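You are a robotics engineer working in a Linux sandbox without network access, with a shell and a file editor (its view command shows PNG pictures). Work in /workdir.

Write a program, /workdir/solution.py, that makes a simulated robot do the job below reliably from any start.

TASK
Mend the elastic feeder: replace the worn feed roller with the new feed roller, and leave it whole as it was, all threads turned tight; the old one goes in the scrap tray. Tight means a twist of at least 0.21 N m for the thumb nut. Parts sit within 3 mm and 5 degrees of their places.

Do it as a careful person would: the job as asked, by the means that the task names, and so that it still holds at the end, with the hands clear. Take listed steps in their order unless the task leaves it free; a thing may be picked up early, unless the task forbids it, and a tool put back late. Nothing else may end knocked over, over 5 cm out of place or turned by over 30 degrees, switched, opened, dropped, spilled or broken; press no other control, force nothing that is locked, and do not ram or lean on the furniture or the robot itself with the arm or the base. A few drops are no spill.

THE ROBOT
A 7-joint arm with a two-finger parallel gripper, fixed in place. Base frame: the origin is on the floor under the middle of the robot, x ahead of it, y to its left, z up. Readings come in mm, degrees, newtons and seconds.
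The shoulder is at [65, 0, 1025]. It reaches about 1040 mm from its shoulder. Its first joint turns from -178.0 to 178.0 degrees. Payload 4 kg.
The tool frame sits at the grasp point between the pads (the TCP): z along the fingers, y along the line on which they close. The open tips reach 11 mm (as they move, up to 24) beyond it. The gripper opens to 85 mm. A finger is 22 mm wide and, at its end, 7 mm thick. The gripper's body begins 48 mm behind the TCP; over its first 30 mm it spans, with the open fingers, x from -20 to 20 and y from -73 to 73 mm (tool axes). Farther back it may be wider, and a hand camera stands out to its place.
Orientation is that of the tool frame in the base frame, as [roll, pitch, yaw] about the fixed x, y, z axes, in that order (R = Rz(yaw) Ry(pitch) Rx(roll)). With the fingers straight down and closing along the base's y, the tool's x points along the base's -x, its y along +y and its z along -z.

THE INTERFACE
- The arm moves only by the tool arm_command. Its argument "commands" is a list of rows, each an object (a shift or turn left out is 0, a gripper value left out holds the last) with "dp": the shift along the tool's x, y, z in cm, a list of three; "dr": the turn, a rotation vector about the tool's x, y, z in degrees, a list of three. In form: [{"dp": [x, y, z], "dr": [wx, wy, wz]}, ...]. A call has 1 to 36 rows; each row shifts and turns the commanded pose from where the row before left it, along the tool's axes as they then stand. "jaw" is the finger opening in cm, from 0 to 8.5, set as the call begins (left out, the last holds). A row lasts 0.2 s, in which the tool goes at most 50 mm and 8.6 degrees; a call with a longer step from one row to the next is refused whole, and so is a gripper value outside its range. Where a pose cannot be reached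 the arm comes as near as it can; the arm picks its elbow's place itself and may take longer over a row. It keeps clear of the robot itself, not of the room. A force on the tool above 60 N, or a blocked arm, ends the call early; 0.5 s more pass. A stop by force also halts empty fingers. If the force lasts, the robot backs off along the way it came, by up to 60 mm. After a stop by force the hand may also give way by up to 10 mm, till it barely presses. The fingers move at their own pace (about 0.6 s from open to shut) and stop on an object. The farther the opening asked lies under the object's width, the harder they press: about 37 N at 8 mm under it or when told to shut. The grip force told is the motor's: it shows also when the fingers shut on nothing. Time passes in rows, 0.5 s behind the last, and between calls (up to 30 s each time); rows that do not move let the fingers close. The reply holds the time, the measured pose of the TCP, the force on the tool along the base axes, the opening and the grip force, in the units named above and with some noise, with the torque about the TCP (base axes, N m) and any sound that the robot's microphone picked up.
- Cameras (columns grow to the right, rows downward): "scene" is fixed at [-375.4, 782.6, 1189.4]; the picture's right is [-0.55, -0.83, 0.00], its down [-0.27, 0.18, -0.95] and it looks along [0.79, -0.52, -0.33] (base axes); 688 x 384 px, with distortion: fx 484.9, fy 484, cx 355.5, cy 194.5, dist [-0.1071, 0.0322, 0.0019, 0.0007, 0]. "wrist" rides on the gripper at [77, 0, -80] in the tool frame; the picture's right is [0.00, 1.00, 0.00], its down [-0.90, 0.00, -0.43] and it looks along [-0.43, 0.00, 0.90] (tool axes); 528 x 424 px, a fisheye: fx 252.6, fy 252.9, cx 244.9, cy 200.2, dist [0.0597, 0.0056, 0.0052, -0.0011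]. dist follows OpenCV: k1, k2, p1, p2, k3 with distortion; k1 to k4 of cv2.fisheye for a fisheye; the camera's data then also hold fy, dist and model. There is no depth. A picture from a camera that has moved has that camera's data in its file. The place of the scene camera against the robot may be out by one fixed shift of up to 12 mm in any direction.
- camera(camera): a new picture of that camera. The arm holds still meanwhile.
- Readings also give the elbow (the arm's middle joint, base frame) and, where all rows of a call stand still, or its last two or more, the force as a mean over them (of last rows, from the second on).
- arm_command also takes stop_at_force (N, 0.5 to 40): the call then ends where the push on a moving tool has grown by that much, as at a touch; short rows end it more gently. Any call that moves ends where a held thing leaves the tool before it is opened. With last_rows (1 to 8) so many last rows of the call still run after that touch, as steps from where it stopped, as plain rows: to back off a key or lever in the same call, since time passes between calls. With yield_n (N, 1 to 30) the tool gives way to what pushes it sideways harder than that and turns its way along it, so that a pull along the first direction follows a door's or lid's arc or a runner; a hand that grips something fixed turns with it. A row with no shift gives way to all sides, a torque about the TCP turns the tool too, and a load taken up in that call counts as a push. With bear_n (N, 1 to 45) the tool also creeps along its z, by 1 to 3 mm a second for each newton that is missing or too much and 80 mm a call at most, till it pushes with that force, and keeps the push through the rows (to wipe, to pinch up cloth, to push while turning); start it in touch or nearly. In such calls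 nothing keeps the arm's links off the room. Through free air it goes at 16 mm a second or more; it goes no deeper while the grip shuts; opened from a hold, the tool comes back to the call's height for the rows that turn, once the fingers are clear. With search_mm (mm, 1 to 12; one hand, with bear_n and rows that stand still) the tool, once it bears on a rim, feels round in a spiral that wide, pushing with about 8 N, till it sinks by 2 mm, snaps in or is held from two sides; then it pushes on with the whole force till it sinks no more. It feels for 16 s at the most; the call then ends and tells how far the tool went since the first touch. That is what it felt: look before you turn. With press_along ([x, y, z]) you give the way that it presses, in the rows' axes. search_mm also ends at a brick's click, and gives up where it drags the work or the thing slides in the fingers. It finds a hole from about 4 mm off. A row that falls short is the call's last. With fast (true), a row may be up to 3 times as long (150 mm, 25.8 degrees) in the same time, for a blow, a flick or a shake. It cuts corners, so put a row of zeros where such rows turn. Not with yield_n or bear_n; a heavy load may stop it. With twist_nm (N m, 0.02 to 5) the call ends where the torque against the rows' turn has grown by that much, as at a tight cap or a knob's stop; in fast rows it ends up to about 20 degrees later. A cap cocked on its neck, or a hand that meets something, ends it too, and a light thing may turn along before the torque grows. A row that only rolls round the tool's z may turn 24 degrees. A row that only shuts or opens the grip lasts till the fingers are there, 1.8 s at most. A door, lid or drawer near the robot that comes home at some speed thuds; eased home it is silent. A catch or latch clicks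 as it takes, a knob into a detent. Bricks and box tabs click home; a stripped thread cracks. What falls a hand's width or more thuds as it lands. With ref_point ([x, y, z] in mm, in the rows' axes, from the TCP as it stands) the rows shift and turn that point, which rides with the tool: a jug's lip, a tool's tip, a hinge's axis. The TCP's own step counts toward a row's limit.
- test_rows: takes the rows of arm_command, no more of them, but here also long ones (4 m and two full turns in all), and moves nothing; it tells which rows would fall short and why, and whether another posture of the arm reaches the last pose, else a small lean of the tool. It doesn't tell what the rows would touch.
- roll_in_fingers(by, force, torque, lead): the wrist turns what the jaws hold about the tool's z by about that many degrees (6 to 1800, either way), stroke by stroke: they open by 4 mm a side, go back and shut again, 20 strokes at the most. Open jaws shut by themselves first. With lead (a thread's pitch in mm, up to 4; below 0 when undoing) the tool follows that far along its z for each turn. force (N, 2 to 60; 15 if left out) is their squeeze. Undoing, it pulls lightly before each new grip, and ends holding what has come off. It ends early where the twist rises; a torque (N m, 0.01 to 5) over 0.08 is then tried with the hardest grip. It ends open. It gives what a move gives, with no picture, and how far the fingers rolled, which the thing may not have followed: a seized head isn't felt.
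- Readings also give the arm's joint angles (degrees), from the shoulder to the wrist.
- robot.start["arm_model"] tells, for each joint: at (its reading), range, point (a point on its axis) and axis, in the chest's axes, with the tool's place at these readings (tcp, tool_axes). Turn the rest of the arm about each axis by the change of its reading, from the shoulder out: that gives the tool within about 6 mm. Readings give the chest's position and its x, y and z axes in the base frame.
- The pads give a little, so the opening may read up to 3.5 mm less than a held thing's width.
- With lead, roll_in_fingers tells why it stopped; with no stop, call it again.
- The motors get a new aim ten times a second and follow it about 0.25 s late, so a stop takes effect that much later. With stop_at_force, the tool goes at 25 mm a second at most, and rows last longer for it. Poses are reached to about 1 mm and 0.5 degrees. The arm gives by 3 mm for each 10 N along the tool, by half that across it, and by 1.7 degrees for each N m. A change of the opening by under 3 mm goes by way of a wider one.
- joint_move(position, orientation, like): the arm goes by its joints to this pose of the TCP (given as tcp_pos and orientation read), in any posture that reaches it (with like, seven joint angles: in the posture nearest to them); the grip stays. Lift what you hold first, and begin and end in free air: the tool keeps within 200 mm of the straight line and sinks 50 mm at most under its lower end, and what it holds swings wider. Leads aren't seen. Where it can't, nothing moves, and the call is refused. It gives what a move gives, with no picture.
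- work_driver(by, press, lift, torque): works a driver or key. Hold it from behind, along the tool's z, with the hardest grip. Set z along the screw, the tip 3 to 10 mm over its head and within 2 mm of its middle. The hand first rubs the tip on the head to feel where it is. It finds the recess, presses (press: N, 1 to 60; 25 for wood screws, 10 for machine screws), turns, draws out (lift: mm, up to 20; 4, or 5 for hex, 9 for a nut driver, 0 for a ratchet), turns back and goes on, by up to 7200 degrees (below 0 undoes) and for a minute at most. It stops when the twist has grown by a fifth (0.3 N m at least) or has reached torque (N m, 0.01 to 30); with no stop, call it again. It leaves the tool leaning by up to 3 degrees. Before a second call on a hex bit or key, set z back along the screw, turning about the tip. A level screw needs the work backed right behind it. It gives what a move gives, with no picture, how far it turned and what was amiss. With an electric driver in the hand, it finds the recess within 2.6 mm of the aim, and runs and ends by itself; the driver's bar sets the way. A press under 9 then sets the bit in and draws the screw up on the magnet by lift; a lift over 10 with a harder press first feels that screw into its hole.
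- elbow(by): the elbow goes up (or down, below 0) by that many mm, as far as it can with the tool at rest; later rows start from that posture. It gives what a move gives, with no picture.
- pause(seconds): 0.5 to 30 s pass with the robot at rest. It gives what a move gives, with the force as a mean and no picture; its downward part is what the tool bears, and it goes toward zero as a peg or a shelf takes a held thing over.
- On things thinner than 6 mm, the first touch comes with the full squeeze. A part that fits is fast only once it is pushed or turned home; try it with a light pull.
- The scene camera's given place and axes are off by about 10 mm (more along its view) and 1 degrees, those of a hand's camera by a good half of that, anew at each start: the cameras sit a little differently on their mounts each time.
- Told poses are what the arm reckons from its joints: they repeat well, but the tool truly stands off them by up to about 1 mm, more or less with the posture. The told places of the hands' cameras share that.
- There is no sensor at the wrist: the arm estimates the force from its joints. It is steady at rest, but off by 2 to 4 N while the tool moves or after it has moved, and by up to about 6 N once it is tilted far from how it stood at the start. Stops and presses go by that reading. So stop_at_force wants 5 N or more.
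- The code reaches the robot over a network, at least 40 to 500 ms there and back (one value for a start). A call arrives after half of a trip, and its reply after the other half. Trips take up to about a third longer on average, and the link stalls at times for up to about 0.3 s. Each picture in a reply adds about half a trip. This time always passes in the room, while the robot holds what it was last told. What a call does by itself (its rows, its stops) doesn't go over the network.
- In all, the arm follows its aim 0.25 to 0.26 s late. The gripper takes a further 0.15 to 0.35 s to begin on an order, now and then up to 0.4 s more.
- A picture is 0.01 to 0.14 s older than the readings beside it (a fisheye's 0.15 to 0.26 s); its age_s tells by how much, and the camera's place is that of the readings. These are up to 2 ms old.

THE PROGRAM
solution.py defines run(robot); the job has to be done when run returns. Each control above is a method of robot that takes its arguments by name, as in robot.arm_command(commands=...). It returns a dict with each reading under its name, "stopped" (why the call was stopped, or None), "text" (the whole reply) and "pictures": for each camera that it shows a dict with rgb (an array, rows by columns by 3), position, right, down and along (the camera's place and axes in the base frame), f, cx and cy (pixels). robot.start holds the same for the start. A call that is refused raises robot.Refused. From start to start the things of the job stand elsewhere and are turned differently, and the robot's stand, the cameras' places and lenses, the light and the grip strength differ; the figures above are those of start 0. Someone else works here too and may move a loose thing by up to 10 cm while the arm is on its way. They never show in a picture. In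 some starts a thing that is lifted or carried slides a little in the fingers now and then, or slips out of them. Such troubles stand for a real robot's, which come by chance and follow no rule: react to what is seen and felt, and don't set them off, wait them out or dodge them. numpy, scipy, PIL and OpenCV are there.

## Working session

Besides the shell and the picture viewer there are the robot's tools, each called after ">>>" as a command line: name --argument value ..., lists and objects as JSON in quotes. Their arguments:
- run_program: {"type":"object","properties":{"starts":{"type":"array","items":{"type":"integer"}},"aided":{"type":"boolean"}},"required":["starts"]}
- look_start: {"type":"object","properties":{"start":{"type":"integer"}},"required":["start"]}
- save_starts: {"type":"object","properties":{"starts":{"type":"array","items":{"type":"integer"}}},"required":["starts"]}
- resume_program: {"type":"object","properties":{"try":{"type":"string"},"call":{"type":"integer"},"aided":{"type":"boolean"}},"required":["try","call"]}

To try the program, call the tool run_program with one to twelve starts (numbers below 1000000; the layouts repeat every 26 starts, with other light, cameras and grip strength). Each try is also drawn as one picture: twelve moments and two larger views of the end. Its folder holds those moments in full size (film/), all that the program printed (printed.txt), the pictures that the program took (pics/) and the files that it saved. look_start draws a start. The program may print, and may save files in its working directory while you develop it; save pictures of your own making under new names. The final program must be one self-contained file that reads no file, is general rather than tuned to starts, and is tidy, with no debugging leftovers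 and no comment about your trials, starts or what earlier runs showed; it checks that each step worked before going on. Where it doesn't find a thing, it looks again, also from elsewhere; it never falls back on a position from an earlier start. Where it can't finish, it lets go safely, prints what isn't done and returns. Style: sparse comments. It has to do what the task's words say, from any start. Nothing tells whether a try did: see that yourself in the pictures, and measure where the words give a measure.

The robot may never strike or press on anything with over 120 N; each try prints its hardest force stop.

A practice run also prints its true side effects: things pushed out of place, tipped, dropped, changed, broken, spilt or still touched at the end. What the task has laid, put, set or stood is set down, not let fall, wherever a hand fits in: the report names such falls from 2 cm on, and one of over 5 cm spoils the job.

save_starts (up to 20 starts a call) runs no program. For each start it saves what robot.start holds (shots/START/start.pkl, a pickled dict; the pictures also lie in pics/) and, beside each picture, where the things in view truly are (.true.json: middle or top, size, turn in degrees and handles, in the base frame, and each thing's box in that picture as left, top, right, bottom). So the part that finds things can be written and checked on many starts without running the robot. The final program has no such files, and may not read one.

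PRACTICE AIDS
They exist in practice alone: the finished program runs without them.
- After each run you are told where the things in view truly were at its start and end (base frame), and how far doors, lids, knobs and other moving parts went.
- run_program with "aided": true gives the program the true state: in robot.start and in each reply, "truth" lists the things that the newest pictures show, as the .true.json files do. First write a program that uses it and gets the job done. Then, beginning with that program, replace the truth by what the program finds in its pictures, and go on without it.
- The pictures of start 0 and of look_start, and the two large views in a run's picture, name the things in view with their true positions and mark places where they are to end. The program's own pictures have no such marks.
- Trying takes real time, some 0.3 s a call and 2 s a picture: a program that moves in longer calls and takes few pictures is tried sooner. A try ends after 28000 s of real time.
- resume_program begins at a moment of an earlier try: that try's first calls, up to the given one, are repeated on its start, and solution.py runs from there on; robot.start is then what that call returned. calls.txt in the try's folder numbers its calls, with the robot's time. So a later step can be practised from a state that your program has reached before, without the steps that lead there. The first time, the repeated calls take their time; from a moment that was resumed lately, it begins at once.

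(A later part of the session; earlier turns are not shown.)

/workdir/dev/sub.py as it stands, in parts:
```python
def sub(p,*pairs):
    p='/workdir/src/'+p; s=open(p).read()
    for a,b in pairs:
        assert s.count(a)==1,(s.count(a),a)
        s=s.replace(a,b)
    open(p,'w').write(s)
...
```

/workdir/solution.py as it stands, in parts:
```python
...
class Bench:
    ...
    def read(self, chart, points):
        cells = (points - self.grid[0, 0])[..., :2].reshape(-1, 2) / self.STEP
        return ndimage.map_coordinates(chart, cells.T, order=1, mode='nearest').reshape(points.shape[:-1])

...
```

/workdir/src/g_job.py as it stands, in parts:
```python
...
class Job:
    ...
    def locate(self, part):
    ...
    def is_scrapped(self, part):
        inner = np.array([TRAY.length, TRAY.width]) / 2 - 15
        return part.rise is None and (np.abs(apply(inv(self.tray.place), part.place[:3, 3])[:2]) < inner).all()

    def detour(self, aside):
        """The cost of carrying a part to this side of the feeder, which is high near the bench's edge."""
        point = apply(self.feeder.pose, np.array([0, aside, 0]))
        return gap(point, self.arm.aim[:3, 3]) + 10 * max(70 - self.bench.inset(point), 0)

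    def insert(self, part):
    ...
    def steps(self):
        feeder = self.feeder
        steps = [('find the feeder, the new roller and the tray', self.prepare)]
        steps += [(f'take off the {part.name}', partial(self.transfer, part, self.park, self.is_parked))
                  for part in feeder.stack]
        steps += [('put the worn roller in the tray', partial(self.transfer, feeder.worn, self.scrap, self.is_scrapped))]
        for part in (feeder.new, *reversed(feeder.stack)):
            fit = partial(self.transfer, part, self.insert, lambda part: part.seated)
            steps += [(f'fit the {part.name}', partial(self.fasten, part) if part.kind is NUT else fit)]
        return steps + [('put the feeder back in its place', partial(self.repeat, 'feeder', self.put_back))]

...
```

```bash
cd /workdir; cat src/c_feeder.py src/e_arm.py
```

```text
# ---------------------------------------------------------------- the feeder

class Part:
    """On its shaft a part is rise above its seat; off it, rise is None and place is its pose.

    A round one that lies tipped by tilt, toward the x of its place, has the place that it would have if righted.
    """

    def __init__(self, name, kind, seat=None, rise=0.0):
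        self.name, self.kind, self.seat, self.rise = name, kind, seat, rise
        self.place, self.tilt, self.hand_yaw, self.fell = None, 0.0, None, False

    @property
    def seated(self):
        return self.rise == 0


class Feeder:
    """Its frame has x along the plates and the origin on the bench, under the middle of the base."""

    def __init__(self):
        self.pose = None
        self.wheel = Part('hand wheel', WHEEL, pose((-20.5, 0, 81)))
        self.nuts = [Part('thumb nut', NUT, pose((u, 0, 81))) for u in (-78, 78)]
        self.top = Part('top plate', TOP_PLATE, pose((0, 0, 73)))
        self.gears = [Part('gear', GEAR, upright((u, 0, 58), yaw)) for u, yaw in ((-20.5, 0), (20.5, 7.5))]
        self.bearing = Part('bearing plate', BEARING_PLATE, pose((0, 0, 50)))
        self.worn = Part('worn feed roller', WORN_ROLLER, pose((-20.5, 0, 16)))
        self.new = Part('new feed roller', NEW_ROLLER, pose((-20.5, 0, 16)), None)
        self.stack = [self.wheel, *self.nuts, self.top, *self.gears, self.bearing]
        self.parts = [*self.stack, self.worn, self.new]

    def items(self):
        fixed = [(BASE, np.eye(4)), (PINCH_ROLLER, pose((20.5, 0, 16)))]
        return fixed + [(part.kind, part.seat) for part in self.parts if part.seated]

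    def bodies(self, at, without=None):
        return [(at, SHAFTS)] + [(at @ seat, kind.solids) for kind, seat in self.items() if seat is not without]

    def place_of(self, part):
        return part.place if part.rise is None else self.pose @ part.seat @ pose(UP * part.rise)

    def record(self, part, place):
        kind, tilt = part.kind, tilt_of(place)
        part.rise, part.tilt = None, tilt if tilt > (12 if kind.round else 4) else 0.0
        if tilt > 1.5 and (kind.round or not part.tilt):
            axis, half = place[:3, 2] * np.sign(place[2, 2]), UP * kind.height / 2
            yaw = np.degrees(np.arctan2(axis[1], axis[0])) if kind.round else yaw_of(place)
            place = upright(apply(place, half) - half, yaw)
        height = place[2, 3] - self.pose[2, 3]
        part.place = raised(place, -height) if height < 3 and not part.tilt else place
        if part.seat is not None and not part.tilt:
            offset = inv(self.pose @ part.seat) @ place
            if norm(offset[:2, 3]) < 2.5 and (kind.round or abs(wrap(yaw_of(offset), 180)) < 3):
                part.rise = offset[2, 3] if offset[2, 3] > 2.5 else 0.0

    def shelves(self, point=None):
        """The heights of the bench, the base and the plates; with a point, of those under it."""
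        u, v, _ = (0, 0, 0) if point is None else np.abs(apply(inv(self.pose), point))
        return [0.0] + [seat[2, 3] + kind.height for kind, seat in self.items()
                        if not kind.round and u < kind.length / 2 and v < kind.width / 2]

    def ramps(self):
        """Poses of a plate that leans on the base's edge, or from the base on what stands on it."""
        upper = (26, 58) if self.bearing.seated else (20, 46)
        for (v, z), rolls in (((56, 16), (20, 30, 42)), (upper, (45, 57, 70))):
            for side in (0, 180):
                for roll in rolls:
                    yield self.pose @ pose(turn=UP * side) @ pose((0, v, z), (-roll, 0, 0)) @ pose((0, 15, 0))

    def edges(self, view, at, bodies=()):
        items, found = self.items(), []
        for kind, seat in items:
            if kind is not GEAR:
                others = [(at @ s, k.solids) for k, s in items if s is not seat]
                edges = view.edges_of(kind, at @ seat, [(at, SHAFTS), *others, *bodies])[0]
                edges[:, 0] += seat[:3, 3]
                found.append(edges)
        return np.concatenate(found)

    def fit(self, view, at, bodies=(), rise=0.01):
        """The pose near the one given that fits the picture best, and how well it fits (0 to 1)."""
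        for reaches in ((6, 4, 3), (2, 1.5, 1.5)):
            edges = self.edges(view, at, bodies)
            if len(edges) < 30:
                return at, 0.0
            x, found = fit_edges([(view, edges)], lambda x: [(view.camera, at @ upright(x[:3], x[3]))],
                                 [4, 4, rise, 2], reaches)
            at = at @ upright(x[:3], x[3])
        return at, agreement(edges, found)

    def search(self, view, centre, span, yaws, bodies=(), rise=0.01):
        items = self.items()
        plates = [seat[2, 3] for kind, seat in items if not kind.round and kind is not BASE]
        showing = [(kind, seat) for kind, seat in items if kind is BASE or seat[2, 3] >= max(plates, default=0)]
        return best_of(self.fit(view, at, bodies, rise) for at in matches(view, showing, pose(centre), span, yaws, bodies))


def agreement(edges, found):
    """The share found of the lengthwise or of the crosswise edges, whichever is less."""
    weights = edges[:, 1, :2] ** 2
    return (found @ weights / np.maximum(weights.sum(0), 15)).min()


# ---------------------------------------------------------------- the arm

STILL = {'dp': [0, 0, 0], 'dr': [0, 0, 0]}


def leant(tool, angle):
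    """The tool with its fingers turned outward, away from the robot."""
    place = tool[:3, 3]
    return pose(place, np.cross(heading(azimuth(place)), UP) * angle) @ pose(-place) @ tool


def within_reach(tool):
    """The tool, leaning as far as it takes to reach its place."""
    for angle in sorted(np.arange(-20, 40, 0.5), key=abs):
        if 255 < norm(apply(leant(tool, angle), -UP * HAND_LENGTH) - SHOULDER) < ARM_LENGTH - 6:
            return leant(tool, angle)
    raise Failed('a place is out of reach')


def hand(place, yaw, lean=0.0):
    """The tool with the fingers down."""
    return within_reach(leant(upright(place, yaw) @ DOWN, lean))


def lean_and_yaw(tool):
    axis = np.cross(tool[:3, 2], UP)
    lean = axis * np.degrees(np.arctan2(norm(axis), -tool[2, 2])) / (norm(axis) + 1e-12)
    return lean, yaw_of(pose(turn=-lean) @ tool)


def within_wrist(place, yaw, limit):
    """The yaw, or the nearest one that is no farther than the limit from straight outward."""
    return azimuth(place) + np.clip(wrap(yaw - azimuth(place)), -limit, limit)


def tool_pose(reply):
    return pose(reply['tcp_pos'], Rotation.from_euler('xyz', reply['orientation'], degrees=True).as_rotvec(degrees=True))


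def camera_pose(picture):
    axes = np.array([picture['right'], picture['down'], picture['along']]).T
    return pose(picture['position'], Rotation.from_matrix(axes).as_rotvec(degrees=True))


class Arm:
    """Keeps track of the commanded pose (aim), on which all rows build, and of the least width of what it holds."""

    def __init__(self, robot):
        self.robot, self.holding = robot, None
        self.note(robot.start, True)
        self.mount = inv(self.tool) @ camera_pose(robot.start['pictures']['wrist'])

    def note(self, reply, anew=False):
        self.reply, self.tool, self.width = reply, tool_pose(reply), reply['gripper_width']
        self.stopped, self.wrist = reply.get('stopped') or '', reply['joint angles'][6]
        anew = anew or any(words in reply.get('text', '') for words in ('now the measured one', 'out of reach'))
        lost = self.holding is not None and self.width < self.holding
        if anew or lost:
            self.aim = self.tool
        if lost:
            self.holding = None
            raise Mishap('it slipped from the fingers')
        if 'left the tool' in self.stopped:
            raise Mishap('it slid in the fingers')
        return anew

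    def look(self):
        picture = self.robot.camera(camera='wrist')['pictures']['wrist']
        return View(picture, self.tool @ self.mount, self.tool, self.width)

    def way(self, target, step):
        """Poses from the aim to the target, turning the way round that the last joint allows."""
        (lean, yaw), (end_lean, end_yaw) = lean_and_yaw(self.aim), lean_and_yaw(target)
        start, end = self.aim[:3, 3], target[:3, 3]
        sweep = azimuth(end) - azimuth(start)
        swing = wrap(end_yaw - yaw - sweep + self.wrist) - self.wrist + sweep
        count = int(np.ceil(max(norm(end - start) / step, (abs(swing) + norm(end_lean - lean)) / 8.4, 1)))
        return [pose(start + t * (end - start), lean + t * (end_lean - lean)) @ pose(turn=UP * (yaw + t * swing)) @ DOWN
                for t in np.linspace(0, 1, count + 1)]

    def go(self, target, step=40.0, wait=0, rest=0, **options):
        """Straight to the target; tells whether the rows ran to their end."""
        way = self.way(target, step)
        moves = [inv(a) @ b for a, b in zip(way, way[1:])]
        rows = [{'dp': (m[:3, 3] / 10).tolist(), 'dr': turn_of(m).tolist()} for m in moves]
        rows, line = [STILL] * wait + rows + [STILL] * rest, target[:3, 3] - way[0][:3, 3]
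        for first in range(0, len(rows), 36):
            if self.note(self.robot.arm_command(commands=rows[first:first + 36], **options)):
                return False
            if self.stopped:
                share = np.clip((self.tool - way[0])[:3, 3] @ line / max(line @ line, 1e-6), 0, 1)
                self.aim = way[round(share * len(moves))].copy()
                self.aim[:3, 3] = way[0][:3, 3] + share * line
                return False
        self.aim = target
        return True

    def move(self, target, rest=2, **options):
        """Through free air, making sure that the tool arrives."""
        for _ in range(3):
            self.go(target, rest=rest, **options)
            error = inv(target) @ self.tool
            if norm(error[:3, 3]) < 1.4 and norm(turn_of(error)) < 0.7:
                return
            if norm(self.reply['wrist_force']) > 25 or 'force' in self.stopped:
                raise Blocked('the arm met something')
            self.aim = self.tool
        if norm(error[:3, 3]) > 5:
            raise Mishap('the arm did not get to its place')

    def swing(self, to):
        """By the joints, round the shoulder at its height, to a pose from which the camera looks over the bench."""
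        start = azimuth(self.tool[:3, 3])
        for angle in np.linspace(start, to, int(abs(to - start) / 75) + 2)[1:]:
            target = hand(SHOULDER + heading(angle) * 400, angle, 14)
            turn = Rotation.from_matrix(target[:3, :3]).as_euler('xyz', degrees=True)
            try:
                self.note(self.robot.joint_move(position=target[:3, 3].tolist(), orientation=turn.tolist(),
                                                like=[float(angle), 15, 0, 85, 0, 65, 0]))
                self.aim = target
            except self.robot.Refused:
                self.go(target, stop_at_force=15)
        self.move(target)

    def lift_elbow(self):
        self.note(self.robot.elbow(by=250))

    def jaws(self, opening):
        self.holding = None
        self.note(self.robot.arm_command(commands=[STILL], jaw=opening / 10))

    def grip(self, width, least=None):
        self.jaws(0 if least else width - 9)
        if not (least or width - 4) < self.width < width + 4:
            raise Missed('the fingers did not close on it')
        self.holding = least or self.width - 4

    def roll(self, angle, advance=0.0, **options):
        """Rolls about the fingers and goes along them, after a wait for the jaws."""
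        count = int(np.ceil(abs(angle) / 23.9))
        rows = [STILL] * 3 + [{'dp': [0, 0, advance / count / 10], 'dr': [0, 0, angle / count]}] * count
        self.aim = self.aim @ pose(UP * advance, UP * angle)
        reply = self.robot.arm_command(commands=rows, **options)
        self.note(reply, bool(reply['stopped']))

    def feel_down(self):
        """Feels round for the way in, then pushes down as far as it goes."""
        down = (-self.aim[2, :3]).tolist()
        self.note(self.robot.arm_command(commands=[STILL] * 2, bear_n=6, search_mm=4, press_along=down), True)

    def tighten(self, torque, lead):
        self.note(self.robot.roll_in_fingers(by=720, force=15, torque=torque, lead=lead), True)
        return 'rose to the torque' in self.stopped
```

```bash
cd /workdir; cat dev/sub.py; python - <<'E'
import sys; sys.path.insert(0,'dev')
from sub import *
sub('g_job.py',("""    def detour(self, aside):""","""    def is_seen_scrapped(self, part):
        if self.is_scrapped(part):
            self.locate(self.tray)
        return self.is_scrapped(part)

    def detour(self, aside):"""),("feeder.worn, self.scrap, self.is_scrapped)","feeder.worn, self.scrap, self.is_seen_scrapped)"))
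E
python dev/build.py dev/harness.py; grep -n "is_seen_scrapped" solution.py; python -c "import ast;ast.parse(open('solution.py').read())"
```

```text
def sub(p,*pairs):
    p='/workdir/src/'+p; s=open(p).read()
    for a,b in pairs:
        assert s.count(a)==1,(s.count(a),a)
        s=s.replace(a,b)
    open(p,'w').write(s)
def between(p,a,b,new):
    p='/workdir/src/'+p; s=open(p).read(); i=s.index(a); j=s.index(b,i) if b else len(s)
    open(p,'w').write(s[:i]+new+s[j:])
1516:    def is_seen_scrapped(self, part):
1717:        steps += [('put the worn roller in the tray', partial(self.transfer, feeder.worn, self.scrap, self.is_seen_scrapped))]
```

>>> run_program --starts '[5082,5028,5147]' --aided true

```text
start 5082: the program ran to its end; ended at 976 s after 353 calls; force stops 0; side effects: none; picture: runs/065_start5082/film.png
truly, at the start (base frame, mm): elastic feeder base middle [697.0, 228.0, 754.0], turned -84.0 degrees; feed roller middle [720.0, 22.0, 719.0], turned -40.0 degrees; pinch roller middle [700.0, 208.0, 735.0], turned -84.0 degrees; bearing plate middle [697.0, 228.0, 758.0], turned -84.0 degrees; top plate middle [697.0, 228.0, 781.0], turned -84.0 degrees; hand wheel middle [695.0, 249.0, 794.0], turned -84.0 degrees; thumb nut middle [689.0, 306.0, 792.0], turned -84.0 degrees; thumb nut middle [706.0, 151.0, 792.0], turned -84.0 degrees; worn feed roller middle [695.0, 249.0, 735.0], turned -84.0 degrees; scrap top [710.0, -160.0, 708.0], turned -90.0 degrees
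truly, at the end (base frame, mm): elastic feeder base middle [697.0, 228.0, 754.0], turned -84.0 degrees; feed roller middle [695.0, 249.0, 735.0], turned 20.0 degrees; pinch roller middle [700.0, 208.0, 735.0], turned -84.0 degrees; bearing plate middle [697.0, 229.0, 758.0], turned -84.0 degrees; top plate middle [698.0, 229.0, 781.0], turned -84.0 degrees; hand wheel middle [695.0, 249.0, 794.0], turned -83.0 degrees; thumb nut middle [689.0, 306.0, 792.0], turned 26.0 degrees; thumb nut middle [706.0, 151.0, 792.0], turned 39.0 degrees; worn feed roller middle [708.0, -161.0, 723.0], turned 172.0 degrees; scrap top [710.0, -160.0, 708.0], turned -90.0 degrees; iron plug middle [670.0, 540.0, 725.0], turned 90.0 degrees; poly mailer middle [998.0, 280.0, 734.0], its own corners [[1122.0, 73.0, 733.0], [1141.0, 473.0, 735.0], [874.0, 487.0, 733.0], [855.0, 87.0, 733.0]], 100% lying open; banded mailer bundle middle [1000.0, 280.0, 718.0], turned 86.0 degrees
The feeder is mended.

start 5028: the program ran to its end; ended at 1366 s after 466 calls; force stops 0; side effects: none; picture: runs/065_start5028/film.png
truly, at the start (base frame, mm): elastic feeder base middle [382.0, 512.0, 754.0], turned -109.0 degrees; feed roller middle [507.0, 424.0, 719.0], turned -10.0 degrees; pinch roller middle [376.0, 493.0, 735.0], turned -109.0 degrees; bearing plate middle [382.0, 512.0, 758.0], turned -109.0 degrees; gear middle [389.0, 532.0, 768.0], turned -109.0 degrees; gear middle [376.0, 493.0, 768.0], turned -101.0 degrees; top plate middle [382.0, 512.0, 781.0], turned -109.0 degrees; hand wheel middle [389.0, 532.0, 794.0], turned -109.0 degrees; thumb nut middle [407.0, 586.0, 792.0], turned -109.0 degrees; thumb nut middle [357.0, 438.0, 792.0], turned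 -109.0 degrees; worn feed roller middle [389.0, 532.0, 735.0], turned -109.0 degrees; scrap top [359.0, 253.0, 708.0], turned 120.0 degrees; scrap tray middle [359.0, 253.0, 720.0], turned 120.0 degrees
truly, at the end (base frame, mm): elastic feeder base middle [382.0, 512.0, 754.0], turned -109.0 degrees; feed roller middle [389.0, 532.0, 735.0], turned 4.0 degrees; pinch roller middle [375.0, 493.0, 735.0], turned -109.0 degrees; bearing plate middle [382.0, 513.0, 758.0], turned -108.0 degrees; gear middle [388.0, 532.0, 768.0], turned -109.0 degrees; gear middle [375.0, 493.0, 768.0], turned -86.0 degrees; top plate middle [383.0, 512.0, 781.0], turned -108.0 degrees; hand wheel middle [389.0, 532.0, 794.0], turned -109.0 degrees; thumb nut middle [407.0, 586.0, 792.0], turned -60.0 degrees; thumb nut middle [357.0, 438.0, 792.0], turned -78.0 degrees; worn feed roller middle [354.0, 261.0, 723.0], turned 177.0 degrees; scrap top [359.0, 253.0, 708.0], turned 120.0 degrees; scrap tray middle [359.0, 253.0, 720.0], turned 120.0 degrees; iron plug middle [420.0, 890.0, 725.0], turned 90.0 degrees; poly mailer middle [748.0, 630.0, 734.0], its own corners [[872.0, 423.0, 733.0], [891.0, 823.0, 735.0], [624.0, 837.0, 733.0], [605.0, 437.0, 733.0]], 100% lying open; banded mailer bundle middle [750.0, 630.0, 718.0], turned 86.0 degrees
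top plate: it slipped from the fingers; trying again
gear: something is in the way of the hand; trying again
gear: the arm met something; trying again
top plate: it slipped from the fingers; trying again
The feeder is mended.

start 5147: the program ran to its end; ended at 1097 s after 384 calls; force stops 0; side effects: none; picture: runs/065_start5147/film.png
truly, at the start (base frame, mm): elastic feeder base middle [542.0, 505.0, 754.0], turned -119.0 degrees; feed roller middle [484.0, 98.0, 719.0], turned -49.0 degrees; pinch roller middle [532.0, 488.0, 735.0], turned -119.0 degrees; bearing plate middle [542.0, 505.0, 758.0], turned -119.0 degrees; gear middle [552.0, 523.0, 768.0], turned -119.0 degrees; gear middle [532.0, 488.0, 768.0], turned -112.0 degrees; top plate middle [542.0, 505.0, 781.0], turned -119.0 degrees; hand wheel middle [552.0, 523.0, 794.0], turned -119.0 degrees; thumb nut middle [580.0, 573.0, 792.0], turned -119.0 degrees; thumb nut middle [504.0, 437.0, 792.0], turned -119.0 degrees; worn feed roller middle [552.0, 523.0, 735.0], turned -119.0 degrees; scrap top [580.0, 260.0, 708.0], turned 96.0 degrees; scrap tray middle [580.0, 260.0, 720.0], turned 96.0 degrees
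truly, at the end (base frame, mm): elastic feeder base middle [541.0, 498.0, 754.0], turned -119.0 degrees; feed roller middle [551.0, 516.0, 735.0], turned 9.0 degrees; pinch roller middle [531.0, 481.0, 735.0], turned -119.0 degrees; bearing plate middle [541.0, 499.0, 758.0], turned -119.0 degrees; gear middle [551.0, 516.0, 768.0], turned -119.0 degrees; gear middle [531.0, 481.0, 768.0], turned -111.0 degrees; top plate middle [541.0, 498.0, 781.0], turned -119.0 degrees; hand wheel middle [551.0, 516.0, 794.0], turned -119.0 degrees; thumb nut middle [579.0, 566.0, 792.0], turned -72.0 degrees; thumb nut middle [503.0, 430.0, 792.0], turned -84.0 degrees; worn feed roller middle [579.0, 260.0, 723.0], turned -149.0 degrees; scrap top [580.0, 260.0, 708.0], turned 96.0 degrees; scrap tray middle [580.0, 260.0, 720.0], turned 96.0 degrees; iron plug middle [570.0, 740.0, 725.0], turned 90.0 degrees; poly mailer middle [898.0, 480.0, 734.0], its own corners [[1022.0, 274.0, 733.0], [1040.0, 673.0, 735.0], [773.0, 687.0, 733.0], [755.0, 287.0, 733.0]], 100% lying open; banded mailer bundle middle [900.0, 480.0, 718.0], turned 86.0 degrees
The feeder is mended.
```

```bash
cd /workdir; grep -n "slide_feeder" -A1 runs/065_start5147/dbg.txt | cut -c1-220 | head -60; grep -n '!!!!!\|=====' runs/065_start5028/dbg.txt
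```

```text
39: 29 70 slide_feeder/travel/move n=3 jaw=6.6 [526.4, 477.5, 846.0] [179.9, 0.0, 60.7] F [0.1, 0.0, -0.6] w 66.0 j7 3   
40: 30 73 bring_near/slide_feeder/reach_down n=14 sf=10 [526.5, 477.3, 775.7] [179.9, 0.0, 60.7] F [0.5, 0.9, -0.7] w 66.0 j7 1   
41: 31 75 slide_feeder/grip/jaws n=1 jaw=4.3 [526.2, 477.5, 776.1] [-180.0, 0.0, 60.7] F [-0.4, 0.9, -0.2] w 52.0 j7 1   
42: 32 81 bring_near/slide_feeder n=28 sf=40 [488.2, 393.5, 778.8] [180.0, -1.6, 61.0] F [7.0, 14.2, -2.7] w 52.0 j7 -4   
43: 33 82 bring_near/slide_feeder n=3 [488.6, 393.8, 776.5] [-180.0, -0.3, 60.9] F [1.8, -0.7, 0.2] w 52.0 j7 -3   
44: 34 85 slide_feeder/release/open_round n=5 jaw=6.6 [487.8, 395.0, 776.6] [-179.9, 0.1, 60.9] F [-0.4, 0.4, -1.2] w 65.5 j7 -3   
45: 35 86 slide_feeder/release/rise n=2 [486.9, 393.8, 845.9] [-179.9, 0.1, 60.8] F [0.3, 1.5, -1.6] w 65.5 j7 -1   
46- 36 87 vantages/travel/move n=3 [487.2, 394.0, 845.4] [-179.9, 0.2, 60.9] F [0.4, 1.0, -0.7] w 65.5 j7 -1   
--
524:373 1072 slide_feeder/travel/move n=3 jaw=6.6 [490.7, 397.3, 846.2] [-179.8, 0.0, 61.1] F [-0.4, 0.9, -1.4] w 65.5 j7 -1   
525:374 1075 put_back/slide_feeder/reach_down n=14 sf=10 [490.7, 398.0, 776.0] [-179.8, 0.0, 61.1] F [-0.1, 0.9, -0.2] w 65.5 j7 -2   
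526:375 1076 slide_feeder/grip/jaws n=1 jaw=4.3 [490.7, 397.8, 775.7] [-179.9, 0.0, 61.1] F [-0.1, 0.6, 1.8] w 52.0 j7 -2   
527:376 1083 put_back/slide_feeder n=29 sf=40 [532.7, 484.1, 771.9] [-179.9, 1.9, 60.9] F [-7.6, -18.8, 0.3] w 52.0 j7 3   
528:377 1084 put_back/slide_feeder n=3 [532.6, 483.7, 774.0] [-179.8, 0.4, 61.1] F [-0.7, -2.2, -1.0] w 52.0 j7 3   
529:378 1086 slide_feeder/release/open_round n=5 jaw=6.6 [533.2, 484.6, 776.6] [180.0, 0.0, 61.1] F [0.0, -0.6, -0.7] w 66.7 j7 3   
530:379 1088 slide_feeder/release/rise n=2 [532.6, 483.7, 846.0] [-179.9, -0.1, 61.1] F [-0.8, -0.3, -0.3] w 66.7 j7 4   
531-380 1089 vantages/travel/move n=3 [533.1, 484.0, 845.7] [180.0, 0.0, 61.1] F [-0.7, -0.7, 0.2] w 66.7 j7 4   
1:===== find the feeder, the new roller and the tray real 0
34:===== take off the hand wheel real 103
59:===== take off the thumb nut real 157
105:===== take off the thumb nut real 518
145:===== take off the top plate real 798
156:!!!!! top plate: it slipped from the fingers; trying again
194:===== take off the gear real 880
217:===== take off the gear real 916
240:===== take off the bearing plate real 950
261:===== put the worn roller in the tray real 977
293:===== fit the new feed roller real 1030
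316:===== fit the bearing plate real 1066
348:===== fit the gear real 1113
354:!!!!! gear: something is in the way of the hand; trying again
374:!!!!! gear: the arm met something; trying again
451:===== fit the gear real 1282
477:===== fit the top plate real 1356
487:!!!!! top plate: it slipped from the fingers; trying again
524:===== fit the thumb nut real 1448
568:===== fit the thumb nut real 1747
618:===== fit the hand wheel real 1972
640:===== put the feeder back in its place real 2000
642:!!!!! The feeder is mended.
```

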